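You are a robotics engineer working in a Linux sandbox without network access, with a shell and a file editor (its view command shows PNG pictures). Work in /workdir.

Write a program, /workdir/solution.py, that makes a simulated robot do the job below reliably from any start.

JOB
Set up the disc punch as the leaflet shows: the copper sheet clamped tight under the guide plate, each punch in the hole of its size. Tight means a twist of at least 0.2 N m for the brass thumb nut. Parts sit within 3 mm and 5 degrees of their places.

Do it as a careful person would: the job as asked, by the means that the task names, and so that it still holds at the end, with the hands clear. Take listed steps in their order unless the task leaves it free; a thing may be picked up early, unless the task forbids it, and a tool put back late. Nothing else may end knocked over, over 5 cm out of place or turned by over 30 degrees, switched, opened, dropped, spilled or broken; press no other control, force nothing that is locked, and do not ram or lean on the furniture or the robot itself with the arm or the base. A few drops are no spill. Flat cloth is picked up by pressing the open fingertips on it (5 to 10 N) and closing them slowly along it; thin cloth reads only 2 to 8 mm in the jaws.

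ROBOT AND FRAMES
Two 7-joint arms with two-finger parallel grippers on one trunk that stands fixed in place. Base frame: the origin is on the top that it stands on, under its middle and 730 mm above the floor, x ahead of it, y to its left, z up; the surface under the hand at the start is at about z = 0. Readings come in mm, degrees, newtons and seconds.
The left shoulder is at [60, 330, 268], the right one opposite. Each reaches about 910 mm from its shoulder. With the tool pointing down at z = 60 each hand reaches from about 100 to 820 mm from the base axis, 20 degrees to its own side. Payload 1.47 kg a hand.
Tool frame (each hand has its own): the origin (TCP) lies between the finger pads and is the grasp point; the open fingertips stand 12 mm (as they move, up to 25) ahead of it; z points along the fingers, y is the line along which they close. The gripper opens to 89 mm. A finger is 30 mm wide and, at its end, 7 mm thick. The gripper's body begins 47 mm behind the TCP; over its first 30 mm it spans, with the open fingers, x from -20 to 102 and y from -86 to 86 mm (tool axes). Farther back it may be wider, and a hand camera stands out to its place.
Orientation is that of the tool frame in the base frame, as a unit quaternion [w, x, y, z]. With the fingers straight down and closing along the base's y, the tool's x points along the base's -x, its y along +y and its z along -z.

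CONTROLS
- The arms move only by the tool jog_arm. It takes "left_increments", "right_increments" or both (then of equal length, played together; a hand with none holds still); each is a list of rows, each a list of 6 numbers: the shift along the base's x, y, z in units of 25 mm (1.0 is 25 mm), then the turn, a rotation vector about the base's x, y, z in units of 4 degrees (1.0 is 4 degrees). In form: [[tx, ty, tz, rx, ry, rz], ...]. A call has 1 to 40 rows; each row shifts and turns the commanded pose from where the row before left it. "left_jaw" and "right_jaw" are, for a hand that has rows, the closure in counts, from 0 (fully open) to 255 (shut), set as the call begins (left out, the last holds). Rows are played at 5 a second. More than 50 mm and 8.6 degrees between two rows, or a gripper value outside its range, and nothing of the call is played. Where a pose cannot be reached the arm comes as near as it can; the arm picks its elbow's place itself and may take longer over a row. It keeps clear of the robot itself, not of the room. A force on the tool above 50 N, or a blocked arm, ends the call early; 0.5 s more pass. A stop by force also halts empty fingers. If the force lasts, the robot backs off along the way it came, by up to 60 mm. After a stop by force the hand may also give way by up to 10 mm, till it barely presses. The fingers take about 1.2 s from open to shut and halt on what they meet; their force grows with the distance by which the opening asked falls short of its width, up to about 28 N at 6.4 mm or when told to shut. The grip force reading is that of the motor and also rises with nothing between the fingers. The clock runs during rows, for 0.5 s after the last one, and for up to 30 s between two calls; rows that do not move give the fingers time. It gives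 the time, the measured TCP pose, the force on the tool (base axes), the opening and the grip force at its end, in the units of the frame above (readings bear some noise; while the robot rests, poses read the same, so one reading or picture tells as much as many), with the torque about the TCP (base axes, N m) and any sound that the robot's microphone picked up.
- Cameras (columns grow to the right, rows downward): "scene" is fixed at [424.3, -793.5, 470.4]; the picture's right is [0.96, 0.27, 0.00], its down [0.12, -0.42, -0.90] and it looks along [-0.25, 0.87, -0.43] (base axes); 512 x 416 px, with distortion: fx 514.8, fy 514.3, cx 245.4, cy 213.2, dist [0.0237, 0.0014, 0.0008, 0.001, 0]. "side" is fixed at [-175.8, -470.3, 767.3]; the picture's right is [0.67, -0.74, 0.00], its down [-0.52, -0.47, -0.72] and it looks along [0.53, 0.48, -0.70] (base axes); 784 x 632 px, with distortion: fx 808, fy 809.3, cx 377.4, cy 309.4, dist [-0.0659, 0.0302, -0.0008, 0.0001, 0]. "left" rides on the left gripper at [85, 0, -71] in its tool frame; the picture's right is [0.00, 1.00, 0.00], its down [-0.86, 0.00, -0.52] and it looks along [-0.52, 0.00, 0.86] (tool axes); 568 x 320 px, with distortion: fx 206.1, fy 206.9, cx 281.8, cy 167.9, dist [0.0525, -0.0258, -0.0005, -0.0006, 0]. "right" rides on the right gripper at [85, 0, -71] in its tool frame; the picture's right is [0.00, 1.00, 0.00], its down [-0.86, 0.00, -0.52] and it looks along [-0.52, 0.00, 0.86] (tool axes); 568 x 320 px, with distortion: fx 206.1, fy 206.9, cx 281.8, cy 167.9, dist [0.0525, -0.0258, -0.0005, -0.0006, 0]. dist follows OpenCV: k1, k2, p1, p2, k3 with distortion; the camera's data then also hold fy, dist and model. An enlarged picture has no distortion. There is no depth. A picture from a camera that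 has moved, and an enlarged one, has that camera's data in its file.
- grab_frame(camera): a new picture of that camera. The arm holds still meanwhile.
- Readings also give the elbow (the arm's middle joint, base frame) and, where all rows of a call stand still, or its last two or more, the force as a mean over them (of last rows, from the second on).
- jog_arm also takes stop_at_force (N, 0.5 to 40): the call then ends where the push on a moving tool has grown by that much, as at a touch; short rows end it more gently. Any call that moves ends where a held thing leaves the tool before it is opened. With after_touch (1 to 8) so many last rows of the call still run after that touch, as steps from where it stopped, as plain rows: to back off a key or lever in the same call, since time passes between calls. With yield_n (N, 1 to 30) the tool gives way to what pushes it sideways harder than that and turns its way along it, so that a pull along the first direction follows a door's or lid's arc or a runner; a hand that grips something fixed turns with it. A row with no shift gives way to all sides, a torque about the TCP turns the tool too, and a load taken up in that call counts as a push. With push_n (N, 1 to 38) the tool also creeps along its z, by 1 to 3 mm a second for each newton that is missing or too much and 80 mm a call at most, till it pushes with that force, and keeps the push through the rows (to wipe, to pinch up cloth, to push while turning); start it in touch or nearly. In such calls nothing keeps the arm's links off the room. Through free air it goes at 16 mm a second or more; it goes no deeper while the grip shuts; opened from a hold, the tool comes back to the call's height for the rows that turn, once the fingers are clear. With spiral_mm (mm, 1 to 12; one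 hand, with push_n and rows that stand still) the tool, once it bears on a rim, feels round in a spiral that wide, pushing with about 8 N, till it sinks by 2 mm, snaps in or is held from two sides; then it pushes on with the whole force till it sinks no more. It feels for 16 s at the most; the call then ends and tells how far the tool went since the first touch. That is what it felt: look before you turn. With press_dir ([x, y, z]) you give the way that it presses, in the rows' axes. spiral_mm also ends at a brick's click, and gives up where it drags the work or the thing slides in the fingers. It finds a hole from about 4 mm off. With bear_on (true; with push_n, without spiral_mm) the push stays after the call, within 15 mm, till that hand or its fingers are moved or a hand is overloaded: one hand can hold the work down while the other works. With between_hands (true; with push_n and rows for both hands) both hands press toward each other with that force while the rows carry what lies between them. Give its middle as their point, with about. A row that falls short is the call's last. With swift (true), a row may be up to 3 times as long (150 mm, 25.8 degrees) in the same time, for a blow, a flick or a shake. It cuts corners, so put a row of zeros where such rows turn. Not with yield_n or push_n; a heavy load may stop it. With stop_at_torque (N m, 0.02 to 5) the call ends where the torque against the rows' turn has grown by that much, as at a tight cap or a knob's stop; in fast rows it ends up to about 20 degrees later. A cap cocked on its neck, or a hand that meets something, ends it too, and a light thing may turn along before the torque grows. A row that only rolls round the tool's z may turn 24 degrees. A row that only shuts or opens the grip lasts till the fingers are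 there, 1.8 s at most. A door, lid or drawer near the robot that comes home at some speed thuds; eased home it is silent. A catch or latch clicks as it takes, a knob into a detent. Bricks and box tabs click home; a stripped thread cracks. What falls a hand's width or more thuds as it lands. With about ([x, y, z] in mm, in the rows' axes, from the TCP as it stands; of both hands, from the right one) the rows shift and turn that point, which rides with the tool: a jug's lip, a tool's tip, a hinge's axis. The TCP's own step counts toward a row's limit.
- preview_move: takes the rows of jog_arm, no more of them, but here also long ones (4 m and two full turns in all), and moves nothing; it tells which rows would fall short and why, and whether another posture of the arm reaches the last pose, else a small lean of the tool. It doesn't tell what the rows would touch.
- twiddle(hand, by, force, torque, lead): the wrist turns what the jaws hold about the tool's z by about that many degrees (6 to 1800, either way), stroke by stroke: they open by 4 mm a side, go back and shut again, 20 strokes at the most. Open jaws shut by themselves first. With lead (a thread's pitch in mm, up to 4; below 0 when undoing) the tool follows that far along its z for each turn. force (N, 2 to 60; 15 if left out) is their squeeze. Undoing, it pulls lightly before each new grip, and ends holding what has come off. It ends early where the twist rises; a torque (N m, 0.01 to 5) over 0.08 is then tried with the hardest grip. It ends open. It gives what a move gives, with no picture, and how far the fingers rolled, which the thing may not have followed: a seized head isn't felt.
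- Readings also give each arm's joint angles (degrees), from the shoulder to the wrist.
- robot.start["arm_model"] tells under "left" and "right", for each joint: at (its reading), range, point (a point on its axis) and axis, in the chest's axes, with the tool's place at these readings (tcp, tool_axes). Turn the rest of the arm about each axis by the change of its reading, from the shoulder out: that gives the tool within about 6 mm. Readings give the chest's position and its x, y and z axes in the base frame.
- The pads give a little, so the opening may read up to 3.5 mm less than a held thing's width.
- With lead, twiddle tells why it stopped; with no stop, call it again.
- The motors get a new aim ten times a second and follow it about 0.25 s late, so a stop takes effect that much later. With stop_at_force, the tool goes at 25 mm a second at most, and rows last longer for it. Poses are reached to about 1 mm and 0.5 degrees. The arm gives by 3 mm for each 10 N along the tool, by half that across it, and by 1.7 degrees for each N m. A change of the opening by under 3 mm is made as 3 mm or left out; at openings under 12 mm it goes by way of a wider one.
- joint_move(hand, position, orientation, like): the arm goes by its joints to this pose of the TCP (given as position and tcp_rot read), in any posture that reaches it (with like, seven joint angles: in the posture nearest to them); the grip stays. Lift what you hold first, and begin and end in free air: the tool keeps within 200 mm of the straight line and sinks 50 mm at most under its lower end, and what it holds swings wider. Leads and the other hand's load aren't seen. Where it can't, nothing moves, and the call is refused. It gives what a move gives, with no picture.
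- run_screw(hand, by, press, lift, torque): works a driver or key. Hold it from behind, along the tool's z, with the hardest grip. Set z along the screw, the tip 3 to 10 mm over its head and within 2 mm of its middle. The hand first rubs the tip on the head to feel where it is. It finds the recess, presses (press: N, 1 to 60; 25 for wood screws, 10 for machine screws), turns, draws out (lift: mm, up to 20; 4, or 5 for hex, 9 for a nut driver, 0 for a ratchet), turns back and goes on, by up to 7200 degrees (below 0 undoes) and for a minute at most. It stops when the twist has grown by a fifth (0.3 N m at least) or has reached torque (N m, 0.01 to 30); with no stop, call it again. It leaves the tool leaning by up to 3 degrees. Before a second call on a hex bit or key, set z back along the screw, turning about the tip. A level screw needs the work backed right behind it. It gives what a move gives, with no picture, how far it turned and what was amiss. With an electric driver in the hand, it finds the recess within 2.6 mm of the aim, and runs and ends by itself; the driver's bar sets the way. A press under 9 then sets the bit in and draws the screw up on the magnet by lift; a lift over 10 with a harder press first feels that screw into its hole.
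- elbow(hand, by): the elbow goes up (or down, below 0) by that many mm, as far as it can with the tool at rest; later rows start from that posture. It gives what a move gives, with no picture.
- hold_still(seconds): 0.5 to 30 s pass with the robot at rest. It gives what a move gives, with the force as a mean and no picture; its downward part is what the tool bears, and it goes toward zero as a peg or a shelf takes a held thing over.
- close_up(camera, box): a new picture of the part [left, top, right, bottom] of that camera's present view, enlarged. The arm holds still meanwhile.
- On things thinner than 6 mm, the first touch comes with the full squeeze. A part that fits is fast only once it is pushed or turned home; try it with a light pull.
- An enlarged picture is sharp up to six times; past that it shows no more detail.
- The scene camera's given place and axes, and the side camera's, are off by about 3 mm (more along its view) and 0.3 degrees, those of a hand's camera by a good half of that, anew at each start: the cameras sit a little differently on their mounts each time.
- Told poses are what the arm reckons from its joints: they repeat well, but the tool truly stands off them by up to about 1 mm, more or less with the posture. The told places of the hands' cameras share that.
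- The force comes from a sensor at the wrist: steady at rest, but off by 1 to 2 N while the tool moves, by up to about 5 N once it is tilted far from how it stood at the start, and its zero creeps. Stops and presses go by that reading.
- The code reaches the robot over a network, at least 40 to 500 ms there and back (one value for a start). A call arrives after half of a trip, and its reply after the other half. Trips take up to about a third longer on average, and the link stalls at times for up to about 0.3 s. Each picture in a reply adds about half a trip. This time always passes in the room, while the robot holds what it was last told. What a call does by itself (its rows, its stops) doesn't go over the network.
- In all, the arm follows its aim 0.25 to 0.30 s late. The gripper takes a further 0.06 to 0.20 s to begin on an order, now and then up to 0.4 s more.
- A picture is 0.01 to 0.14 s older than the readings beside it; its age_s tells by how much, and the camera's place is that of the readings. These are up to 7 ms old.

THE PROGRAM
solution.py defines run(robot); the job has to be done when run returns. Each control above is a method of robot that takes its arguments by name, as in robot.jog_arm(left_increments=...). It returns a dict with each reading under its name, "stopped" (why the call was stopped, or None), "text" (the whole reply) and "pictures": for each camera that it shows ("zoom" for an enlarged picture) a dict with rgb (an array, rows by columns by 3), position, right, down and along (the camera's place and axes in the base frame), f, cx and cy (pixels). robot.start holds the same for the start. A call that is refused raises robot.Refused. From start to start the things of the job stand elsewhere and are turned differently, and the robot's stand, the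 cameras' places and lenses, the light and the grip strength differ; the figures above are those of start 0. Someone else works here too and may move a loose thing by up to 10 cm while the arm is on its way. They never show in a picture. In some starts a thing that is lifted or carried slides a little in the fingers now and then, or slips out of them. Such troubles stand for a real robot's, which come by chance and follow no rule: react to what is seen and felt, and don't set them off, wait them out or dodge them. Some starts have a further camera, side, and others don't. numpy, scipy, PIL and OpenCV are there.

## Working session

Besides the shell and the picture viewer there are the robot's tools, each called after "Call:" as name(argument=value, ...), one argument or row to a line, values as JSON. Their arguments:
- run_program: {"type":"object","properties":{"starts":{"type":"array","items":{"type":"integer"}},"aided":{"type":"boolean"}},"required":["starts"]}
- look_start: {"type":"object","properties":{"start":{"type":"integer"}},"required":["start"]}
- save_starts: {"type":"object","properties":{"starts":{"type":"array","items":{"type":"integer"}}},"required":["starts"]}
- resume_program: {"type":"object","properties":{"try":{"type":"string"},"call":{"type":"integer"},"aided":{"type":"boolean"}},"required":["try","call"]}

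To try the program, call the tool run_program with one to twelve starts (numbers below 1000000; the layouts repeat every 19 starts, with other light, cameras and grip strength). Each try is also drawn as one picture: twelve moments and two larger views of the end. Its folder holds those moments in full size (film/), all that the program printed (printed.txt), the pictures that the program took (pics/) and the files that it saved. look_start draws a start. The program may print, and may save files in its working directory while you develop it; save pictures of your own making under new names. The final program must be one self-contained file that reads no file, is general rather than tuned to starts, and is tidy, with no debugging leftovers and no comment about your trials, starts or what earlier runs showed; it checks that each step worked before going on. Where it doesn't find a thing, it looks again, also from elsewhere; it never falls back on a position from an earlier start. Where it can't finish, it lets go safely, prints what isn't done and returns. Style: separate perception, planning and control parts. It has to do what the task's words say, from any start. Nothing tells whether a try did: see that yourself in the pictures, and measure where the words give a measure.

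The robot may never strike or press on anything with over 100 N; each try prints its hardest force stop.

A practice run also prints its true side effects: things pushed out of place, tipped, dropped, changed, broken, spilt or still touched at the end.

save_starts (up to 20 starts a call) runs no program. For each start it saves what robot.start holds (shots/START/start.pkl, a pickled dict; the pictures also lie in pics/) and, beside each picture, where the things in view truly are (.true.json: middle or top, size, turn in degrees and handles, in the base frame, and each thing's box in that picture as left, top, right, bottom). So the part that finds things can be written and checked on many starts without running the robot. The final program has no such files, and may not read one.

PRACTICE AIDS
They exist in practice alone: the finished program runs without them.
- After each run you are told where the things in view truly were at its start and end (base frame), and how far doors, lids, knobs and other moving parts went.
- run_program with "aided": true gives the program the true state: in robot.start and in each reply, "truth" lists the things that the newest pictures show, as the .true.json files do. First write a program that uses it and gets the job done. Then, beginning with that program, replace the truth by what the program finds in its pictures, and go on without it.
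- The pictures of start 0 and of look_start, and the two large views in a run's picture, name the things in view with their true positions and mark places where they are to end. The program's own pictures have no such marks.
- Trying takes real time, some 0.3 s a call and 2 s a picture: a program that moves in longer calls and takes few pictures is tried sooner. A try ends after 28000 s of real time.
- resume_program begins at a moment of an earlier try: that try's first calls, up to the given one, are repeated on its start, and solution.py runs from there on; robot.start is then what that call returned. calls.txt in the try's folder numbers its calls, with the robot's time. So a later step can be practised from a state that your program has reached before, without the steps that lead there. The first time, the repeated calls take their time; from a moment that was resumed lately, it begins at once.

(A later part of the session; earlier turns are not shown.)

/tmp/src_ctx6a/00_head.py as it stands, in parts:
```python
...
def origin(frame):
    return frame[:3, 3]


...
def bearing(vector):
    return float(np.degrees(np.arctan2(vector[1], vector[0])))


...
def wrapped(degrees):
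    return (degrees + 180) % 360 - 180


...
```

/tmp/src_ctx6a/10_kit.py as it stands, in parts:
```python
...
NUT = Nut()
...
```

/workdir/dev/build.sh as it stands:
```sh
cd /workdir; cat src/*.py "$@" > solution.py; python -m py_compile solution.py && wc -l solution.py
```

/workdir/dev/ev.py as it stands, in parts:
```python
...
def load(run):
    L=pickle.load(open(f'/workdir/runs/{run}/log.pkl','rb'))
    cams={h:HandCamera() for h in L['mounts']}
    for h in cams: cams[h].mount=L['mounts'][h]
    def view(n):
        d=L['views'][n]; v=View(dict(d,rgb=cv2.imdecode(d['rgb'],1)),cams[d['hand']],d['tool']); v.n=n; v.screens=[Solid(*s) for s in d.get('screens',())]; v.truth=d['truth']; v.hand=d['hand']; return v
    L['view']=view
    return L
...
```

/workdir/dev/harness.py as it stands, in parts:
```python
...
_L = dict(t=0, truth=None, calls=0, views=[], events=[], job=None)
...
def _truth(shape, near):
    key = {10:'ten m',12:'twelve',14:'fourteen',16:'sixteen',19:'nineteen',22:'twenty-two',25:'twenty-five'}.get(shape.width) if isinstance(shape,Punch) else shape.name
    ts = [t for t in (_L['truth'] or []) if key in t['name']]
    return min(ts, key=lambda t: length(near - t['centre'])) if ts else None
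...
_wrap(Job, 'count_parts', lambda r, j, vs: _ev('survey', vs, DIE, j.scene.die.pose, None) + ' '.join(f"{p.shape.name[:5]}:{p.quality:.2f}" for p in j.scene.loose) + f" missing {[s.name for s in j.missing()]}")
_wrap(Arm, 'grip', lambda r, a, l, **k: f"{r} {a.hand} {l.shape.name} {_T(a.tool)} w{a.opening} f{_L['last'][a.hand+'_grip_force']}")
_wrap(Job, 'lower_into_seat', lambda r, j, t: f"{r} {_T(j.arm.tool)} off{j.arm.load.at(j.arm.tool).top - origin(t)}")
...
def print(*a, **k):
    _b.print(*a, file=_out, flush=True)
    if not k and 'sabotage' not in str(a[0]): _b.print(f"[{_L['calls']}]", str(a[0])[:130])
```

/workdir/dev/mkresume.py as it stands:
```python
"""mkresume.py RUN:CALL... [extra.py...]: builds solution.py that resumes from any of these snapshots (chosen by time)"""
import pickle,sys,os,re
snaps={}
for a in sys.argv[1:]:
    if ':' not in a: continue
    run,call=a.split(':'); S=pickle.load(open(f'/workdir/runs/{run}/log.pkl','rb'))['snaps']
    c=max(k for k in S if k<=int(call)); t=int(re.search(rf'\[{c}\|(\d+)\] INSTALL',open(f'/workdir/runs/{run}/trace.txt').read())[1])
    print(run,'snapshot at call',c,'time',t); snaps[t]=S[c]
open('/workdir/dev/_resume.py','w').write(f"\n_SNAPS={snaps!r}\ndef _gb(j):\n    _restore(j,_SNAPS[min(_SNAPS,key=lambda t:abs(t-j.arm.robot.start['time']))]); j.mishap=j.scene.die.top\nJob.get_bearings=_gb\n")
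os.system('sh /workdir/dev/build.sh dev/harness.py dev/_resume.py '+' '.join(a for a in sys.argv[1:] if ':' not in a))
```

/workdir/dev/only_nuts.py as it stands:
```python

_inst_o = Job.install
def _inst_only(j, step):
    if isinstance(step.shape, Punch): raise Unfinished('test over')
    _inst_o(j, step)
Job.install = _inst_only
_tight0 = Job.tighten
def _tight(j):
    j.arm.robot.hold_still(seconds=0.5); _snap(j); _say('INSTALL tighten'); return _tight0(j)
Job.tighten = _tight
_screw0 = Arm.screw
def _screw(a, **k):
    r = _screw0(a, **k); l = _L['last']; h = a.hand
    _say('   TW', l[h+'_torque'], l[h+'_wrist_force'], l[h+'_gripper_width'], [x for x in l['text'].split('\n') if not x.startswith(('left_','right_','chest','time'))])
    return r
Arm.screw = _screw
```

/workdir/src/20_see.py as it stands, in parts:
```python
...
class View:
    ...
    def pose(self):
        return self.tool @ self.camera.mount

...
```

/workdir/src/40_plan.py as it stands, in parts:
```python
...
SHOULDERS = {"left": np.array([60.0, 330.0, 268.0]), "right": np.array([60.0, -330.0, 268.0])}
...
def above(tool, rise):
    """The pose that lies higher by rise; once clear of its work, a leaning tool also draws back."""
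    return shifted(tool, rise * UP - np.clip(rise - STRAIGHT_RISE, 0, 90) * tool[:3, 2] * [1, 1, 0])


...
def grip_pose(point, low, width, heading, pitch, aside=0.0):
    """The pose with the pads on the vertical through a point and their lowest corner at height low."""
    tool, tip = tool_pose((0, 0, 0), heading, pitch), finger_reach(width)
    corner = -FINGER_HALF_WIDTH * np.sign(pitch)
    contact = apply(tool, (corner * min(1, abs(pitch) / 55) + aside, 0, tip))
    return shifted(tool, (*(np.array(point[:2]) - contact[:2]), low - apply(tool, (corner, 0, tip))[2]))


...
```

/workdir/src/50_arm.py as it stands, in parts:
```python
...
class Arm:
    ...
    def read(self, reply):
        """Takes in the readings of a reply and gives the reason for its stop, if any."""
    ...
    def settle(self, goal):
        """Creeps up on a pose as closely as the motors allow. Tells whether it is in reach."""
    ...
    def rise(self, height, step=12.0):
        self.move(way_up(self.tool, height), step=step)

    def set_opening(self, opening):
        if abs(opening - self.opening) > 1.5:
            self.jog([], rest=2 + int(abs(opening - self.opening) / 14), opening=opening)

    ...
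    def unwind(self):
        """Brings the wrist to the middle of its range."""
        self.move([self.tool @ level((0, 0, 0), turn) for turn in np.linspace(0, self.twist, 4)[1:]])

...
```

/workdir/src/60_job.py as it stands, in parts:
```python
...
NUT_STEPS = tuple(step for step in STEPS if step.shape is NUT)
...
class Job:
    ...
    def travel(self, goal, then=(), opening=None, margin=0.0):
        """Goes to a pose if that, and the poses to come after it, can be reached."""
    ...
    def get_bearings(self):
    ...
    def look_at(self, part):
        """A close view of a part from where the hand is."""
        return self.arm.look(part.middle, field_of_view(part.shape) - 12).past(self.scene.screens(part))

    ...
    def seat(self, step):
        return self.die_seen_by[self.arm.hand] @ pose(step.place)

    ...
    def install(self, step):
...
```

Call:
run_program(
  starts=[41,46],
  aided=true,
)

```text
start 41: the program ran to its end; ended at 173 s after 86 calls; force stops 0; side effects: copper sheet is still touched; picture: runs/038_start41/film.png
truly, at the start (base frame, mm): copper sheet middle [241.0, 154.0, 17.0], turned -81.0 degrees; guide plate middle [340.0, 169.0, 21.0], turned -81.0 degrees; ten millimetre punch middle [306.0, -236.0, 35.0], turned -90.0 degrees; twelve millimetre punch middle [305.0, -308.0, 35.0], turned -90.0 degrees; fourteen millimetre punch middle [305.0, -272.0, 35.0], turned -90.0 degrees; sixteen millimetre punch middle [491.0, -50.0, 30.0], turned -68.0 degrees; nineteen millimetre punch middle [461.0, -317.0, 30.0], turned 74.0 degrees; twenty-two millimetre punch middle [219.0, -71.0, 30.0], turned 69.0 degrees; twenty-five millimetre punch middle [340.0, -70.0, 30.0], turned -126.0 degrees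; brass thumb nut middle [193.0, -285.0, 9.0], turned 133.0 degrees; brass thumb nut middle [343.0, 37.0, 9.0], turned -120.0 degrees; punch stand middle [329.0, -254.0, 10.0], turned -90.0 degrees; plate rest middle [291.0, 162.0, 8.0], turned -81.0 degrees; punch leaflet middle [622.0, -133.0, 133.0], turned -89.0 degrees; blue t-shirt middle [388.0, -548.0, 27.0], its own corners (two of the hem, then the upper outer ends) [[437.0, -493.0, 39.0], [438.0, -644.0, 6.0], [292.0, -563.0, 5.0], [420.0, -474.0, 31.0]], the middle of its top edge [433.0, -482.0, 6.0], 25% lying open; green round bead middle [363.0, 352.0, 8.0], turned -90.0 degrees
truly, at the end (base frame, mm): copper sheet middle [240.0, 154.0, 17.0], turned -81.0 degrees; guide plate middle [340.0, 169.0, 21.0], turned -81.0 degrees; ten millimetre punch middle [306.0, -236.0, 35.0], turned -90.0 degrees; twelve millimetre punch middle [305.0, -308.0, 35.0], turned -90.0 degrees; fourteen millimetre punch middle [305.0, -272.0, 35.0], turned -90.0 degrees; sixteen millimetre punch middle [491.0, -50.0, 30.0], turned -68.0 degrees; nineteen millimetre punch middle [461.0, -317.0, 30.0], turned 74.0 degrees; twenty-two millimetre punch middle [219.0, -71.0, 30.0], turned 69.0 degrees; twenty-five millimetre punch middle [340.0, -70.0, 30.0], turned -126.0 degrees; brass thumb nut middle [193.0, -285.0, 9.0], turned 133.0 degrees; brass thumb nut middle [343.0, 37.0, 9.0], turned -120.0 degrees; plate rest middle [291.0, 162.0, 8.0], turned -81.0 degrees; silver spacer bead middle [301.0, 348.0, 5.0], turned -90.0 degrees; green round bead middle [363.0, 352.0, 8.0], turned -90.0 degrees; black drum bead middle [300.0, 408.0, 7.0], turned -90.0 degrees; blue barrel bead middle [425.0, 353.0, 9.0], turned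 -90.0 degrees
 1708, in take_hold
    return arm.tool[2, 3] < grasp[2, 3] + 3 and arm.grip(Load.taken(seen, arm.tool), lies_flat)
                                                ~~~~~~~~^^^^^^^^^^^^^^^^^^^^^^^^^^^^^^^^^^^^^^^
  File "solution.py", line 1985, in g
    r = f(*a, **k); m = show(r, *a, **k)
                        ~~~~^^^^^^^^^^^^
TypeError: <lambda>() takes 3 positional arguments but 4 were given

[86] cpu 14s

start 46: the program ran to its end; ended at 172 s after 84 calls; force stops 0; side effects: copper sheet is still touched; picture: runs/038_start46/film.png
truly, at the start (base frame, mm): copper sheet middle [210.0, 194.0, 17.0], turned -82.0 degrees; guide plate middle [309.0, 208.0, 21.0], turned -82.0 degrees; ten millimetre punch middle [300.0, -232.0, 35.0], turned -98.0 degrees; twelve millimetre punch middle [290.0, -303.0, 35.0], turned -98.0 degrees; fourteen millimetre punch middle [295.0, -268.0, 35.0], turned -98.0 degrees; sixteen millimetre punch middle [186.0, -140.0, 30.0], turned 34.0 degrees; nineteen millimetre punch middle [197.0, -302.0, 30.0], turned 130.0 degrees; twenty-two millimetre punch middle [82.0, -203.0, 30.0], turned -26.0 degrees; twenty-five millimetre punch middle [86.0, -71.0, 30.0], turned 170.0 degrees; brass thumb nut middle [202.0, -39.0, 9.0], turned 171.0 degrees; brass thumb nut middle [201.0, 25.0, 9.0], turned 110.0 degrees; punch leaflet middle [516.0, -64.0, 133.0], turned -86.0 degrees; blue t-shirt middle [288.0, -548.0, 27.0], its own corners (two of the hem, then the upper outer ends) [[337.0, -493.0, 39.0], [338.0, -644.0, 6.0], [192.0, -563.0, 5.0], [320.0, -474.0, 31.0]], the middle of its top edge [333.0, -482.0, 6.0], 25% lying open; plate rest middle [259.0, 201.0, 8.0], turned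 -82.0 degrees; punch stand middle [322.0, -253.0, 10.0], turned -98.0 degrees; shirt tray middle [190.0, -556.0, 20.0], turned -90.0 degrees
truly, at the end (base frame, mm): copper sheet middle [210.0, 195.0, 17.0], turned -83.0 degrees; guide plate middle [309.0, 208.0, 21.0], turned -82.0 degrees; ten millimetre punch middle [300.0, -232.0, 35.0], turned -98.0 degrees; twelve millimetre punch middle [290.0, -303.0, 35.0], turned -98.0 degrees; fourteen millimetre punch middle [295.0, -268.0, 35.0], turned -98.0 degrees; sixteen millimetre punch middle [186.0, -140.0, 30.0], turned 34.0 degrees; nineteen millimetre punch middle [197.0, -302.0, 30.0], turned 130.0 degrees; twenty-two millimetre punch middle [82.0, -203.0, 30.0], turned -26.0 degrees; twenty-five millimetre punch middle [86.0, -71.0, 30.0], turned 170.0 degrees; brass thumb nut middle [202.0, -39.0, 9.0], turned 171.0 degrees; brass thumb nut middle [201.0, 25.0, 9.0], turned 110.0 degrees; plate rest middle [259.0, 201.0, 8.0], turned -82.0 degrees; silver spacer bead middle [201.0, 348.0, 5.0], turned -90.0 degrees; green round bead middle [263.0, 352.0, 8.0], turned -90.0 degrees; blue barrel bead middle [325.0, 353.0, 9.0], turned -90.0 degrees; black drum bead middle [200.0, 408.0, 7.0], turned -90.0 degrees
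 1708, in take_hold
    return arm.tool[2, 3] < grasp[2, 3] + 3 and arm.grip(Load.taken(seen, arm.tool), lies_flat)
                                                ~~~~~~~~^^^^^^^^^^^^^^^^^^^^^^^^^^^^^^^^^^^^^^^
  File "solution.py", line 1985, in g
    r = f(*a, **k); m = show(r, *a, **k)
                        ~~~~^^^^^^^^^^^^
TypeError: <lambda>() takes 3 positional arguments but 4 were given

[84] cpu 11s
```

```bash
cd /workdir && sed -i "s/_wrap(Arm, 'grip', lambda r, a, l, \*\*k:/_wrap(Arm, 'grip', lambda r, a, l, *x:/" dev/harness.py && sh dev/build.sh dev/harness.py dev/only_nuts.py
```

```text
2062 solution.py
```

Call:
run_program(
  starts=[41,46],
  aided=true,
)

```text
start 41: the program ran to its end; ended at 1173 s after 294 calls; force stops 0; side effects: none; picture: runs/039_start41/film.png
truly, at the start (base frame, mm): copper sheet middle [241.0, 154.0, 17.0], turned -81.0 degrees; guide plate middle [340.0, 169.0, 21.0], turned -81.0 degrees; ten millimetre punch middle [306.0, -236.0, 35.0], turned -90.0 degrees; twelve millimetre punch middle [305.0, -308.0, 35.0], turned -90.0 degrees; fourteen millimetre punch middle [305.0, -272.0, 35.0], turned -90.0 degrees; sixteen millimetre punch middle [491.0, -50.0, 30.0], turned -68.0 degrees; nineteen millimetre punch middle [461.0, -317.0, 30.0], turned 74.0 degrees; twenty-two millimetre punch middle [219.0, -71.0, 30.0], turned 69.0 degrees; twenty-five millimetre punch middle [340.0, -70.0, 30.0], turned -126.0 degrees; brass thumb nut middle [193.0, -285.0, 9.0], turned 133.0 degrees; brass thumb nut middle [343.0, 37.0, 9.0], turned -120.0 degrees; punch stand middle [329.0, -254.0, 10.0], turned -90.0 degrees; plate rest middle [291.0, 162.0, 8.0], turned -81.0 degrees;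 punch leaflet middle [622.0, -133.0, 133.0], turned -89.0 degrees; blue t-shirt middle [388.0, -548.0, 27.0], its own corners (two of the hem, then the upper outer ends) [[437.0, -493.0, 39.0], [438.0, -644.0, 6.0], [292.0, -563.0, 5.0], [420.0, -474.0, 31.0]], the middle of its top edge [433.0, -482.0, 6.0], 25% lying open; green round bead middle [363.0, 352.0, 8.0], turned -90.0 degrees
truly, at the end (base frame, mm): copper sheet middle [418.0, -49.0, 27.0], turned -90.0 degrees; guide plate middle [418.0, -48.0, 33.0], turned -90.0 degrees; ten millimetre punch middle [306.0, -236.0, 35.0], turned -90.0 degrees; twelve millimetre punch middle [305.0, -308.0, 35.0], turned -90.0 degrees; fourteen millimetre punch middle [305.0, -272.0, 35.0], turned -90.0 degrees; sixteen millimetre punch middle [491.0, -50.0, 30.0], turned -68.0 degrees; nineteen millimetre punch middle [461.0, -317.0, 30.0], turned 74.0 degrees; twenty-two millimetre punch middle [219.0, -71.0, 30.0], turned 69.0 degrees; twenty-five millimetre punch middle [340.0, -70.0, 30.0], turned -126.0 degrees; brass thumb nut middle [418.0, -114.0, 47.0], turned 55.0 degrees; brass thumb nut middle [418.0, 18.0, 47.0], turned 156.0 degrees; purple t-shirt middle [197.0, -565.0, 24.0], its own corners (two of the hem, then the upper outer ends) [[152.0, -543.0, 5.0], [184.0, -547.0, 6.0], [135.0, -534.0, 7.0], [227.0, -619.0, 5.0]], the middle of its top edge [204.0, -496.0, 6.0], 28% lying open; shirt tray middle [290.0, -556.0, 20.0], turned -90.0 degrees; gold end ball middle [290.0, 542.0, 7.0], turned -90.0 degrees; blue t-shirt middle [388.0, -548.0, 27.0], its own corners (two of the hem, then the upper outer ends) [[437.0, -493.0, 39.0], [438.0, -644.0, 6.0], [292.0, -563.0, 5.0], [420.0, -474.0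, 31.0]], the middle of its top edge [433.0, -482.0, 6.0], 25% lying open; gold end ball middle [294.0, 484.0, 7.0], turned -90.0 degrees
[289] Stopped, since test over. Not done: put on the 25 mm punch, put on the 22 mm punch, put on the 19 mm punch, put on the 16 mm punch
[294] cpu 15s

start 46: the program ran to its end; ended at 969 s after 250 calls; force stops 0; side effects: none; picture: runs/039_start46/film.png
truly, at the start (base frame, mm): copper sheet middle [210.0, 194.0, 17.0], turned -82.0 degrees; guide plate middle [309.0, 208.0, 21.0], turned -82.0 degrees; ten millimetre punch middle [300.0, -232.0, 35.0], turned -98.0 degrees; twelve millimetre punch middle [290.0, -303.0, 35.0], turned -98.0 degrees; fourteen millimetre punch middle [295.0, -268.0, 35.0], turned -98.0 degrees; sixteen millimetre punch middle [186.0, -140.0, 30.0], turned 34.0 degrees; nineteen millimetre punch middle [197.0, -302.0, 30.0], turned 130.0 degrees; twenty-two millimetre punch middle [82.0, -203.0, 30.0], turned -26.0 degrees; twenty-five millimetre punch middle [86.0, -71.0, 30.0], turned 170.0 degrees; brass thumb nut middle [202.0, -39.0, 9.0], turned 171.0 degrees; brass thumb nut middle [201.0, 25.0, 9.0], turned 110.0 degrees; punch leaflet middle [516.0, -64.0, 133.0], turned -86.0 degrees; blue t-shirt middle [288.0, -548.0, 27.0], its own corners (two of the hem, then the upper outer ends) [[337.0, -493.0, 39.0], [338.0, -644.0, 6.0], [192.0, -563.0, 5.0], [320.0, -474.0, 31.0]], the middle of its top edge [333.0, -482.0, 6.0], 25% lying open; plate rest middle [259.0, 201.0, 8.0], turned -82.0 degrees; punch stand middle [322.0, -253.0, 10.0], turned -98.0 degrees; shirt tray middle [190.0, -556.0, 20.0], turned -90.0 degrees
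truly, at the end (base frame, mm): copper sheet middle [318.0, -48.0, 27.0], turned -90.0 degrees; guide plate middle [318.0, -48.0, 33.0], turned -90.0 degrees; ten millimetre punch middle [300.0, -232.0, 35.0], turned -98.0 degrees; twelve millimetre punch middle [290.0, -303.0, 35.0], turned -98.0 degrees; fourteen millimetre punch middle [295.0, -268.0, 35.0], turned -98.0 degrees; sixteen millimetre punch middle [186.0, -140.0, 30.0], turned 34.0 degrees; nineteen millimetre punch middle [197.0, -302.0, 30.0], turned 130.0 degrees; twenty-two millimetre punch middle [82.0, -203.0, 30.0], turned -26.0 degrees; twenty-five millimetre punch middle [86.0, -71.0, 30.0], turned 170.0 degrees; brass thumb nut middle [318.0, -114.0, 47.0], turned 132.0 degrees; brass thumb nut middle [318.0, 18.0, 47.0], turned 96.0 degrees; blue t-shirt middle [288.0, -548.0, 27.0], its own corners (two of the hem, then the upper outer ends) [[337.0, -493.0, 39.0], [338.0, -644.0, 6.0], [192.0, -563.0, 5.0], [320.0, -474.0, 31.0]], the middle of its top edge [333.0, -482.0, 6.0], 25% lying open; shirt tray middle [190.0, -556.0, 20.0], turned -90.0 degrees; pendant bar middle [343.0, 688.0, 53.0], turned -90.0 degrees; purple t-shirt middle [97.0, -565.0, 24.0], its own corners (two of the hem, then the upper outer ends) [[52.0, -543.0, 5.0], [84.0, -547.0, 6.0], [35.0, -534.0, 7.0], [127.0, -619.0, 5.0]], the middle of its top edge [104.0, -496.0, 6.0], 28% lying open; cream round bead middle [267.0, 414.0, 9.0], turned -90.0 degrees
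[245] Stopped, since test over. Not done: put on the 25 mm punch, put on the 22 mm punch, put on the 19 mm punch, put on the 16 mm punch
[250] cpu 15s
```

```bash
cd /workdir && for s in 41 46; do sed -n '/INSTALL tighten/,$p' runs/039_start$s/trace.txt | grep -v "elbow\|preview" | cut -c1-420 | awk 'NR<=3 || !/TW/ {print; next} {print substr($0,1,75)}'; done
```

```text
[202|361] INSTALL tighten
[207|432]   twiddle {} [418.2, 16.6, 73.4]  1050.0 
[207|432]    TW [0.02, 0.07, 0.01] [0.4, -0.1, 0.1] 39.6 ['fingers rolled: 1050.0', 'strokes: 7']
[208|493]   twiddle {} [418.3, 17.2, 70.7]  910.0 
[208|493]    TW [0.03, 0.06, 0.01] [0.4, -0.2, 0.1] 38.4 ['fingers rolled: 
[209|536]   twiddle {} [418.1, 17.3, 69.8] it turns too hard, or the strokes slip, at about 0.26 N m 238.0 
[209|536]    TW [0.05, 0.07, 0.01] [0.4, -0.3, 0.4] 38.9 ['fingers rolled: 
[212|540] seen_again #22 d[ 0.1 -0.2 -0.1] q0.85 experr[ 0.1 -1.  -0.5] ttilt0
[220|615]   twiddle {} [418.1, -115.6, 72.2]  1050.0 
[220|615]    TW [0.0, 0.06, 0.01] [0.4, 0.0, 0.3] 38.4 ['fingers rolled: 10
[221|676]   twiddle {} [418.5, -114.2, 69.2]  900.0 
[221|676]    TW [0.07, 0.08, 0.01] [0.4, -0.5, 0.3] 38.4 ['fingers rolled: 
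[222|742]   twiddle {} [418.0, -115.0, 65.5] it turns too hard, or the strokes slip, at about 0.29 N m 525.0 
[222|742]    TW [0.07, 0.03, 0.01] [0.2, -0.5, 0.3] 38.4 ['fingers rolled: 
[225|746] seen_again #23 d[-0.  -0.1  0.4] q0.79 experr[ 0.1 -1.  -0.5] ttilt0
[233|834]   twiddle {'torque': 0.3} [418.1, 17.0, 66.7]  836.0 
[233|834]    TW [0.09, 0.08, 0.02] [0.5, -0.6, 0.7] 38.9 ['fingers rolled: 
[236|840] seen_again #24 d[ 0.3 -0.3 -0.2] q0.89 experr[ 0.1 -1.  -0.5] ttilt0
[241|916]   twiddle {'torque': 0.27} [418.0, 17.0, 66.5]  880.0 
[241|916]    TW [0.05, 0.04, 0.01] [0.2, -0.3, 0.7] 38.9 ['fingers rolled: 
[244|923] seen_again #25 d[ 0.1 -0.3 -0.1] q0.86 experr[ 0.1 -1.  -0.5] ttilt0
[252|949]   twiddle {'torque': 0.24} [418.6, 17.6, 69.1] the twist at the wrist rose to the torque asked for 51.0 
[252|949]    TW [0.1, 0.1, 0.01] [0.6, -0.6, 0.9] 38.9 ['fingers rolled: 51
[255|952] seen_again #26 d[ 0.  -0.3  0. ] q0.90 experr[ 0.1 -1.  -0.5] ttilt0
[263|1012]   twiddle {'torque': 0.3} [418.2, -115.0, 68.3] the twist at the wrist rose to the torque asked for 356.0 
[263|1012]    TW [0.08, 0.1, 0.01] [0.6, -0.5, 0.8] 40.1 ['fingers rolled: 
[267|1017] seen_again #27 d[-0.1 -0.2  0.2] q0.84 experr[ 0.1 -1.  -0.5] ttilt0
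[275|1088]   twiddle {'torque': 0.3} [418.3, 17.6, 66.4]  880.0 
[275|1088]    TW [0.12, 0.08, 0.01] [0.6, -0.8, 1.0] 38.9 ['fingers rolled:
[278|1094] seen_again #28 d[-0.1 -0.3  0.1] q0.88 experr[ 0.1 -1.  -0.5] ttilt0
[286|1153]   twiddle {'torque': 0.27} [418.4, 17.1, 68.0] the twist at the wrist rose to the torque asked for 417.0 
[286|1153]    TW [0.07, 0.17, 0.01] [1.1, -0.4, 1.1] 38.9 ['fingers rolled:
[289|1158] seen_again #29 d[ 0.1 -0.4  0. ] q0.89 experr[ 0.1 -1.  -0.5] ttilt0
Stopped, since test over. Not done: put on the 25 mm punch, put on the 22 mm punch, put on the 19 mm punch, put on the 16 mm punch, put on the 14 mm punch, put on the 12 mm punch, put on the 10 mm punch.
cpu 15s
[190|367] INSTALL tighten
[198|442]   twiddle {} [317.8, 17.9, 72.8]  1050.0 
[198|442]    TW [0.02, -0.01, -0.01] [-0.1, 0.0, 0.3] 38.3 ['fingers rolled: 1050.0', 'strokes: 7']
[199|503]   twiddle {} [318.0, 17.5, 69.2]  900.0 
[199|503]    TW [-0.03, -0.05, 0.0] [-0.3, 0.4, -0.2] 38.3 ['fingers rolled
[200|547]   twiddle {} [318.3, 17.7, 67.2] it turns too hard, or the strokes slip, at about 0.32 N m 242.0 
[200|547]    TW [-0.06, 0.0, -0.01] [-0.1, 0.5, 0.4] 39.1 ['fingers rolled:
[203|551] seen_again #22 d[-0.1 -0.3  0.1] q0.82 experr[ 0.1 -0.3 -0.5] ttilt0
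[208|624]   twiddle {} [318.5, -114.2, 72.5]  1100.0 
[208|624]    TW [0.0, -0.06, 0.01] [-0.4, 0.1, 0.0] 38.3 ['fingers rolled: 
[209|685]   twiddle {} [318.3, -114.4, 68.3]  900.0 
[209|685]    TW [0.02, -0.01, 0.0] [-0.1, 0.0, 0.0] 38.3 ['fingers rolled: 
[210|748]   twiddle {} [318.2, -114.5, 65.0]  380.0 
[210|748]    TW [-0.02, 0.02, 0.0] [0.0, 0.2, -0.2] 38.3 ['fingers rolled: 
[211|808]   twiddle {} [318.0, -114.4, 63.5] it turns too hard, or the strokes slip, at about 0.41 N m 432.0 
[211|808]    TW [-0.01, -0.03, -0.01] [-0.4, 0.1, -0.1] 38.3 ['fingers roll
[214|814] seen_again #23 d[ 0.1 -0.2  0.4] q0.78 experr[-0.2 -0.3 -0.5] ttilt0
[222|840]   twiddle {'torque': 0.3} [318.4, 17.6, 68.7] the twist at the wrist rose to the torque asked for 38.0 
[222|840]    TW [-0.02, -0.02, 0.0] [-0.2, 0.2, -0.1] 38.9 ['fingers rolled
[225|844] seen_again #24 d[-0.3 -0.4  0.2] q0.81 experr[ 0.1 -0.3 -0.5] ttilt0
[231|921]   twiddle {'torque': 0.3} [317.8, -114.3, 65.3] the twist at the wrist rose to the torque asked for 588.0 
[231|921]    TW [-0.02, -0.02, 0.01] [-0.4, 0.2, -0.2] 39.1 ['fingers rolle
[234|925] seen_again #25 d[ 0.1 -0.1  0.3] q0.79 experr[-0.2 -0.3 -0.5] ttilt0
[242|950]   twiddle {'torque': 0.3} [318.0, 17.5, 68.4] the twist at the wrist rose to the torque asked for 38.0 
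[242|950]    TW [-0.03, -0.01, 0.01] [-0.1, 0.3, -0.3] 38.9 ['fingers rolle
[245|954] seen_again #26 d[-0.3 -0.3  0.1] q0.77 experr[ 0.1 -0.3 -0.5] ttilt0
Stopped, since test over. Not done: put on the 25 mm punch, put on the 22 mm punch, put on the 19 mm punch, put on the 16 mm punch, put on the 14 mm punch, put on the 12 mm punch, put on the 10 mm punch.
cpu 15s
```

```bash
cd /workdir && python - <<'E'
import pickle
for s in (41,46):
    L=pickle.load(open(f'runs/039_start{s}/log.pkl','rb'))
    for v in L['views']:
        if v['call']>170:
            print(s, v['call'], [(round(t['centre'][1]), t['centre'][2], {k:x for k,x in t.items() if k not in('name','centre','box','size','boxes')}) for t in v['truth'] if 'nut' in t['name']])
E
```

```text
41 172 [(-285, 9.0, {'yaw': 133.0, 'tilt': 0, 'foot_top_z': [0.0, 17.0]}), (18, 54.0, {'yaw': -157.0, 'tilt': 0, 'foot_top_z': [46.0, 63.0]})]
41 175 [(-285, 9.0, {'yaw': 133.0, 'tilt': 0, 'foot_top_z': [0.0, 17.0]}), (18, 54.0, {'yaw': -157.0, 'tilt': 0, 'foot_top_z': [46.0, 63.0]})]
41 178 [(-285, 9.0, {'yaw': 133.0, 'tilt': 0, 'foot_top_z': [0.0, 17.0]}), (18, 54.0, {'yaw': -157.0, 'tilt': 0, 'foot_top_z': [46.0, 63.0]})]
41 182 [(-285, 9.0, {'yaw': 133.0, 'tilt': 0, 'foot_top_z': [0.0, 17.0]}), (18, 54.0, {'yaw': -157.0, 'tilt': 0, 'foot_top_z': [46.0, 63.0]})]
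41 192 [(-115, 84.0, {'yaw': 71.0, 'tilt': 0, 'foot_top_z': [76.0, 93.0]}), (18, 54.0, {'yaw': -157.0, 'tilt': 0, 'foot_top_z': [46.0, 63.0]})]
41 193 [(-115, 84.0, {'yaw': 71.0, 'tilt': 0, 'foot_top_z': [76.0, 93.0]}), (18, 54.0, {'yaw': -157.0, 'tilt': 0, 'foot_top_z': [46.0, 63.0]})]
41 201 [(-114, 54.0, {'yaw': 73.0, 'tilt': 0, 'foot_top_z': [46.0, 63.0]}), (18, 54.0, {'yaw': -157.0, 'tilt': 0, 'foot_top_z': [46.0, 63.0]})]
41 212 [(-114, 54.0, {'yaw': 73.0, 'tilt': 0, 'foot_top_z': [46.0, 63.0]}), (18, 47.0, {'yaw': 155.0, 'tilt': 0, 'foot_top_z': [38.0, 55.0]})]
41 225 [(-114, 47.0, {'yaw': 61.0, 'tilt': 0, 'foot_top_z': [38.0, 55.0]}), (18, 47.0, {'yaw': 155.0, 'tilt': 0, 'foot_top_z': [38.0, 55.0]})]
41 236 [(-114, 47.0, {'yaw': 61.0, 'tilt': 0, 'foot_top_z': [38.0, 55.0]}), (18, 47.0, {'yaw': 155.0, 'tilt': 0, 'foot_top_z': [38.0, 55.0]})]
41 244 [(-114, 47.0, {'yaw': 61.0, 'tilt': 0, 'foot_top_z': [38.0, 55.0]}), (18, 47.0, {'yaw': 155.0, 'tilt': 0, 'foot_top_z': [38.0, 55.0]})]
41 255 [(-114, 47.0, {'yaw': 61.0, 'tilt': 0, 'foot_top_z': [38.0, 55.0]}), (18, 47.0, {'yaw': 155.0, 'tilt': 0, 'foot_top_z': [38.0, 55.0]})]
41 267 [(-114, 47.0, {'yaw': 55.0, 'tilt': 0, 'foot_top_z': [38.0, 55.0]}), (18, 47.0, {'yaw': 156.0, 'tilt': 0, 'foot_top_z': [38.0, 55.0]})]
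41 278 [(-114, 47.0, {'yaw': 55.0, 'tilt': 0, 'foot_top_z': [38.0, 55.0]}), (18, 47.0, {'yaw': 156.0, 'tilt': 0, 'foot_top_z': [38.0, 55.0]})]
41 289 [(-114, 47.0, {'yaw': 55.0, 'tilt': 0, 'foot_top_z': [38.0, 55.0]}), (18, 47.0, {'yaw': 156.0, 'tilt': 0, 'foot_top_z': [38.0, 55.0]})]
46 171 [(-39, 9.0, {'yaw': 171.0, 'tilt': 0, 'foot_top_z': [0.0, 17.0]}), (18, 54.0, {'yaw': 129.0, 'tilt': 0, 'foot_top_z': [46.0, 63.0]})]
46 180 [(-114, 83.0, {'yaw': 151.0, 'tilt': 0, 'foot_top_z': [75.0, 92.0]}), (18, 54.0, {'yaw': 129.0, 'tilt': 0, 'foot_top_z': [46.0, 63.0]})]
46 181 [(-114, 84.0, {'yaw': 151.0, 'tilt': 0, 'foot_top_z': [75.0, 92.0]}), (18, 54.0, {'yaw': 129.0, 'tilt': 0, 'foot_top_z': [46.0, 63.0]})]
46 189 [(-114, 54.0, {'yaw': 151.0, 'tilt': 0, 'foot_top_z': [46.0, 63.0]}), (18, 54.0, {'yaw': 129.0, 'tilt': 0, 'foot_top_z': [46.0, 63.0]})]
46 203 [(-114, 54.0, {'yaw': 151.0, 'tilt': 0, 'foot_top_z': [46.0, 63.0]}), (18, 47.0, {'yaw': 96.0, 'tilt': 0, 'foot_top_z': [38.0, 55.0]})]
46 214 [(-114, 47.0, {'yaw': 131.0, 'tilt': 0, 'foot_top_z': [38.0, 55.0]}), (18, 47.0, {'yaw': 96.0, 'tilt': 0, 'foot_top_z': [38.0, 55.0]})]
46 225 [(-114, 47.0, {'yaw': 131.0, 'tilt': 0, 'foot_top_z': [38.0, 55.0]}), (18, 47.0, {'yaw': 96.0, 'tilt': 0, 'foot_top_z': [38.0, 55.0]})]
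46 234 [(-114, 47.0, {'yaw': 132.0, 'tilt': 0, 'foot_top_z': [38.0, 55.0]}), (18, 47.0, {'yaw': 96.0, 'tilt': 0, 'foot_top_z': [38.0, 55.0]})]
46 245 [(-114, 47.0, {'yaw': 132.0, 'tilt': 0, 'foot_top_z': [38.0, 55.0]}), (18, 47.0, {'yaw': 96.0, 'tilt': 0, 'foot_top_z': [38.0, 55.0]})]
```

```bash
cd /workdir && for f in runs/0*/trace.txt; do s=$(echo $f | sed 's/.*start//; s/\/.*//'); g=$(grep "grip True .* thumb" $f | awk '{print $4 substr($NF,2)}' | sed 's/left/L/;s/right/R/' | head -2 | tr '\n' ' '); t=$(grep -o "at about 0.[0-9]*" $f | cut -c10- | tr '\n' ' '); n=$(grep -c "twiddle {'torque" $f); [ -n "$t" ] && echo "$s $g | $t | $n"; done | sort -n | uniq | awk '{printf "%s ;  ", $0; if (NR%3==0) print ""}'
```

```text
0  | 0.32 0.42  | 3 ;  1  | 0.38 0.38  | 3 ;  2  | 0.41 0.37  | 3 ;  
3  | 0.36 0.24  | 4 ;  4  | 0.32 0.38  | 4 ;  5 L28.4 L27.9  | 0.34  | 3 ;  
6  | 0.37 0.42  | 3 ;  7  | 0.36 0.46  | 3 ;  8  | 0.36 0.42  | 3 ;  
8 L27.6 R28.1  | 0.32 0.33  | 3 ;  9 L28.2 R27.8  | 0.33 0.47  | 4 ;  10 L25.8 R26.3  | 0.43 0.43  | 4 ;  
11  | 0.48 0.40  | 3 ;  11 R28.1 R28.1  | 0.36 0.43  | 3 ;  12  | 0.36 0.33  | 4 ;  
13  | 0.32 0.37  | 3 ;  13 R27.9 R28.3  | 0.45 0.41  | 5 ;  14 R27.2 R26.5  | 0.28 0.39  | 3 ;  
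15  | 0.40 0.39  | 3 ;  16 R27.6 R28.1  | 0.35 0.45  | 5 ;  17 R28.4 R28.0  | 0.27 0.32  | 4 ;  
18 L25.9 R26.1  | 0.27 0.38  | 4 ;  32 R27.9 R27.7  | 0.31 0.42  | 3 ;  37 L28.1 R27.5  | 0.29 0.40  | 4 ;  
41 L20.9 R21.0  | 0.26 0.26 0.29 0.29  | 6 ;  46 L23.0 R23.4  | 0.32 0.32 0.41 0.41  | 3 ;  
```

```bash
cd /workdir
cat > dev/x_torque.py <<'E'

def _work(j):
    j.get_bearings(); arm = j.arm; h = arm.hand
    tq = lambda: _L['last'][h+'_torque'][2]
    def yaw(nut):
        j.look_at(nut); return _truth(NUT, nut.top)['yaw']
    for step in NUT_STEPS[::-1]:
        nut = j.done[step]; nut.pose[2,3] = 55
        top = np.r_[origin(j.seat(step))[:2], 55]
        for bite in (10.8, 14, 6):
            grasp = grip_pose(top, top[2] - bite, NUT.width, bearing(SHOULDERS[h] - top) + 60, 0)
            j.travel(above(grasp, 25), [grasp], 38); arm.settle(above(grasp, 16)); arm.settle(grasp)
            arm.read(arm.robot.hold_still(seconds=1)); t0 = tq()
            arm.set_opening(0); out = []; g = _L['last'][h+'_grip_force']
            for n, d in [(1,0)] + [(2,1)]*5 + [(5,2)]*2 + [(3,7)]*2 + [(1,20)]*2:
                arm.read(arm.robot.jog_arm(**{h+'_increments': [[0,0,0,0,0,-d/4]]*n + [[0]*6]*2})); out.append(tq())
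            f = _L['last'][h+'_wrist_force']
            arm.read(arm.robot.hold_still(seconds=3)); out.append(tq())
            arm.set_opening(38); arm.read(arm.robot.hold_still(seconds=1)); t1 = tq(); arm.rise(55)
            _b.print(bite, 'g', g, 'zero', t0, t1, out, f, 'yaw', yaw(nut))
Job.work = _work
E
python dev/mkresume.py 039_start41:225 dev/x_torque.py
```

```text
2072 solution.py
039_start41 snapshot at call 202 time 361
```

Call:
resume_program(
  try="039_start41",
  call=225,
  aided=true,
)

```text
start 41: the program ran to its end; ended at 1024 s after 163 calls; force stops 0; side effects: none; picture: runs/040_start41/film.png
truly, at the start (base frame, mm): copper sheet middle [241.0, 154.0, 17.0], turned -81.0 degrees; guide plate middle [340.0, 169.0, 21.0], turned -81.0 degrees; ten millimetre punch middle [306.0, -236.0, 35.0], turned -90.0 degrees; twelve millimetre punch middle [305.0, -308.0, 35.0], turned -90.0 degrees; fourteen millimetre punch middle [305.0, -272.0, 35.0], turned -90.0 degrees; sixteen millimetre punch middle [491.0, -50.0, 30.0], turned -68.0 degrees; nineteen millimetre punch middle [461.0, -317.0, 30.0], turned 74.0 degrees; twenty-two millimetre punch middle [219.0, -71.0, 30.0], turned 69.0 degrees; twenty-five millimetre punch middle [340.0, -70.0, 30.0], turned -126.0 degrees; brass thumb nut middle [193.0, -285.0, 9.0], turned 133.0 degrees; brass thumb nut middle [343.0, 37.0, 9.0], turned -120.0 degrees; punch stand middle [329.0, -254.0, 10.0], turned -90.0 degrees; plate rest middle [291.0, 162.0, 8.0], turned -81.0 degrees; punch leaflet middle [622.0, -133.0, 133.0], turned -89.0 degrees; blue t-shirt middle [388.0, -548.0, 27.0], its own corners (two of the hem, then the upper outer ends) [[437.0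, -493.0, 39.0], [438.0, -644.0, 6.0], [292.0, -563.0, 5.0], [420.0, -474.0, 31.0]], the middle of its top edge [433.0, -482.0, 6.0], 25% lying open; green round bead middle [363.0, 352.0, 8.0], turned -90.0 degrees
truly, at the end (base frame, mm): copper sheet middle [418.0, -49.0, 27.0], turned -90.0 degrees; guide plate middle [418.0, -48.0, 33.0], turned -90.0 degrees; ten millimetre punch middle [306.0, -236.0, 35.0], turned -90.0 degrees; twelve millimetre punch middle [305.0, -308.0, 35.0], turned -90.0 degrees; fourteen millimetre punch middle [305.0, -272.0, 35.0], turned -90.0 degrees; sixteen millimetre punch middle [491.0, -50.0, 30.0], turned -68.0 degrees; nineteen millimetre punch middle [461.0, -317.0, 30.0], turned 74.0 degrees; twenty-two millimetre punch middle [219.0, -71.0, 30.0], turned 69.0 degrees; twenty-five millimetre punch middle [340.0, -70.0, 30.0], turned -126.0 degrees; brass thumb nut middle [418.0, -114.0, 47.0], turned 52.0 degrees; brass thumb nut middle [418.0, 18.0, 47.0], turned 156.0 degrees; purple t-shirt middle [197.0, -565.0, 24.0], its own corners (two of the hem, then the upper outer ends) [[152.0, -543.0, 5.0], [184.0, -547.0, 6.0], [135.0, -534.0, 7.0], [227.0, -619.0, 5.0]], the middle of its top edge [204.0, -496.0, 6.0], 28% lying open; shirt tray middle [290.0, -556.0, 20.0], turned -90.0 degrees; gold end ball middle [290.0, 542.0, 7.0], turned -90.0 degrees; blue t-shirt middle [388.0, -548.0, 27.0], its own corners (two of the hem, then the upper outer ends) [[437.0, -493.0, 39.0], [438.0, -644.0, 6.0], [292.0, -563.0, 5.0], [420.0, -474.0, 31.0]], the middle of its top edge [433.0, -482.0, 6.0], 25% lying open; gold end ball middle [294.0, 484.0, 7.0], turned -90.0 degrees
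10.8 g 20.5 zero 0.01 0.01 [0.04, 0.11, 0.09, 0.05, 0.06, 0.02, 0.11, 0.1, 0.11, -0.03, 0.15, 0.14, 0.08] [0.4, -0.6, 0.7] yaw 56.0
14 g 21.0 zero 0.01 0.0 [0.04, 0.12, 0.15, 0.05, 0.12, 0.09, 0.17, 0.2, 0.11, 0.01, 0.16, 0.09, 0.03] [1.6, -2.6, -1.7] yaw 53.0
6 g 20.8 zero 0.01 0.01 [0.05, 0.17, 0.15, 0.13, 0.12, 0.11, -0.01, 0.14, -0.02, 0.03, 0.15, -0.1, 0.0] [0.4, -0.8, 1.0] yaw 52.0
10.8 g 20.8 zero 0.01 0.02 [0.05, 0.1, 0.09, 0.17, 0.13, 0.12, -0.06, 0.1, 0.05, -0.01, 0.16, 0.0, -0.06] [0.3, -3.0, 1.5] yaw 156.0
14 g 21.1 zero 0.01 0.01 [0.12, 0.19, 0.18, 0.12, 0.1, 0.06, 0.0, 0.03, 0.02, 0.11, 0.12, -0.02, -0.04] [1.3, -1.0, -0.9] yaw 156.0
6 g 21.0 zero 0.01 0.01 [0.11, 0.18, 0.18, 0.11, 0.14, 0.12, -0.02, 0.19, -0.07, 0.07, 0.17, 0.09, 0.02] [-0.2, -3.4, 2.2] yaw 156.0
[159] The disc punch is set up.
[163] cpu 2s
```

```bash
cd /workdir && python - <<'E'
import pickle,glob
for s in (41,46):
    L=pickle.load(open(f'runs/039_start{s}/log.pkl','rb'))
    for v in L['views']:
        if 200<v['call']<230:
            print(s, v['call'], [(t['centre'], {k:x for k,x in t.items() if k not in('name','centre','box','size','boxes')}) for t in v['truth'] if 'guide' in t['name']])
# nut turn totals in all aided runs
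for f in sorted(glob.glob('runs/0[12]*/log.pkl')):
    try: L=pickle.load(open(f,'rb'))
    except Exception: continue
    if not isinstance(L,dict) or 'views' not in L: continue
    seq={}
    for v in L['views']:
        for t in v['truth'] or []:
            if 'nut' in t['name'] and t['centre'][2] in (54,55,47,46,48) : 
                k=round(t['centre'][1]/20); q=seq.setdefault(k,[]); it=(t['centre'][2]>50,t['yaw'])
                if not q or q[-1][:2]!=it: q.append((*it,v['call'],v['hand'][0]))
    out=[]
    for k,q in seq.items():
        hi=[x for x in q if x[0]]; lo=[x for x in q if not x[0]]
        if hi and lo: out.append((lo[0][2], lo[0][3], [int((hi[-1][1]-x[1]+180)%360-180) for x in lo]))
    if out: print(f[5:-8], [o[1:] for o in sorted(out)])
E
```

```text
41 201 [([418.0, -48.0, 33.0], {'yaw': -90.0, 'tilt': 0, 'foot_top_z': [27.0, 38.0]})]
41 212 [([418.0, -48.0, 33.0], {'yaw': -90.0, 'tilt': 0, 'foot_top_z': [27.0, 39.0]})]
41 225 [([418.0, -48.0, 33.0], {'yaw': -90.0, 'tilt': 0, 'foot_top_z': [27.0, 38.0]})]
46 203 [([318.0, -48.0, 33.0], {'yaw': -90.0, 'tilt': 0, 'foot_top_z': [27.0, 39.0]})]
46 214 [([318.0, -48.0, 33.0], {'yaw': -90.0, 'tilt': 0, 'foot_top_z': [27.0, 38.0]})]
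46 225 [([318.0, -48.0, 33.0], {'yaw': -90.0, 'tilt': 0, 'foot_top_z': [27.0, 38.0]})]
017_start0 [('l', [52]), ('l', [24, 23, 24])]
017_start11 [('r', [38, 39]), ('r', [21, 23])]
018_start1 [('l', [36]), ('l', [24, 25])]
018_start13 [('r', [30, 31]), ('r', [22])]
018_start2 [('r', [39, 40]), ('r', [28])]
018_start3 [('r', [37]), ('r', [13, 19])]
018_start8 [('r', [39]), ('r', [23, 25, 24])]
020_start12 [('r', [36, 37, 36]), ('r', [19, 20])]
020_start15 [('r', [43, 44]), ('r', [21, 22])]
020_start4 [('r', [37, 38]), ('r', [19, 22])]
020_start6 [('r', [35, 36]), ('r', [22, 21, 22])]
020_start7 [('l', [36, 37]), ('l', [23, 24, 23])]
024_start10 [('r', [39]), ('r', [26])]
024_start11 [('r', [38, 39]), ('r', [22])]
024_start13 [('r', [40, 41]), ('r', [18])]
024_start14 [('r', [51]), ('r', [22, 23, 22])]
024_start16 [('r', [37, 38, 39]), ('r', [26, 29])]
024_start17 [('r', [27, 29]), ('r', [18, 21])]
024_start18 [('r', [24, 20, 27]), ('r', [24, 25])]
024_start5 [('l', [65]), ('l', [22, 23])]
024_start8 [('r', [35, 36]), ('r', [21, 16])]
024_start9 [('r', [35, 36, 35, 36]), ('r', [23, 25, 26])]
026_start32 [('r', [54]), ('r', [23, 25, 24])]
026_start37 [('r', [31, 34]), ('r', [25, 24, 25])]
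```

```bash
cd /workdir
cat > dev/x_ramp.py <<'E'

class _Nut:
    def __init__(s, j, step):
        s.j, s.step, s.nut = j, step, j.done[step]; s.y0 = None; s.total = 0
    def over(s, z, off=0):
        j = s.j; arm = j.arm
        top = np.r_[origin(j.seat(s.step))[:2], z]
        s.grasp = grip_pose(top, z - 10.8, NUT.width, bearing(SHOULDERS[arm.hand] - top) + off, 0)
        assert j.travel(above(s.grasp, 25), [s.grasp], 38)
        if s.y0 is None: s.y0 = s.truth()['yaw']
        arm.settle(above(s.grasp, 16)); arm.settle(s.grasp)
    def truth(s):
        s.j.look_at(s.nut); return _truth(NUT, s.nut.top)
    def angle(s): return int(wrapped(s.y0 - s.truth()['yaw']))
    def leave(s):
        arm = s.j.arm; arm.set_opening(38); arm.rise(55); arm.unwind()
    def tw(s, by, **k):
        arm = s.j.arm; r = arm.robot.twiddle(hand=arm.hand, by=by, lead=1.25, **k); stop = arm.read(r)
        s.total += r['fingers rolled']; return stop.split('): ')[-1][-28:], r['fingers rolled']
    def run(s, total):
        while s.total < total - 6:
            stop, n = s.tw(min(1800, total - s.total))
            if stop: _b.print('stop', stop, s.total); break
    def ramp(s, torques, rate=0.6):
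        arm = s.j.arm; h = arm.hand; out = []
        for tq in torques:
            arm.set_opening(0); t0 = _L['last'][h+'_torque'][2]
            for _ in range(3):
                stop = arm.read(arm.robot.jog_arm(**{h+'_increments': [[0,0,0,0,0,-rate/4]]*40}, stop_at_torque=max(0.02, tq - _L['last'][h+'_torque'][2])))
                if stop: break
            out.append((tq, t0, bool(stop), _L['last'][h+'_torque'][2], s.angle())); arm.set_opening(34)
            if not stop: break
        return out
E
cat > dev/x_a.py <<'E'
def _work(j):
    j.get_bearings(); j.install(NUT_STEPS[0]); n = _Nut(j, NUT_STEPS[0])
    n.over(62.5); n.run(2130); n.leave(); _b.print('down', n.total, n.angle(), n.truth()['centre'])
    n.over(55, 90)
    _b.print(n.ramp((0.05, 0.1, 0.15, 0.2, 0.25, 0.3, 0.35))); n.leave(); _b.print(n.truth()['centre'])
    n.over(55); _b.print(n.tw(300), n.angle(), n.truth()['centre']); n.leave()
Job.work = _work
E
sh dev/build.sh dev/harness.py dev/x_ramp.py dev/x_a.py
```

```text
2086 solution.py
```

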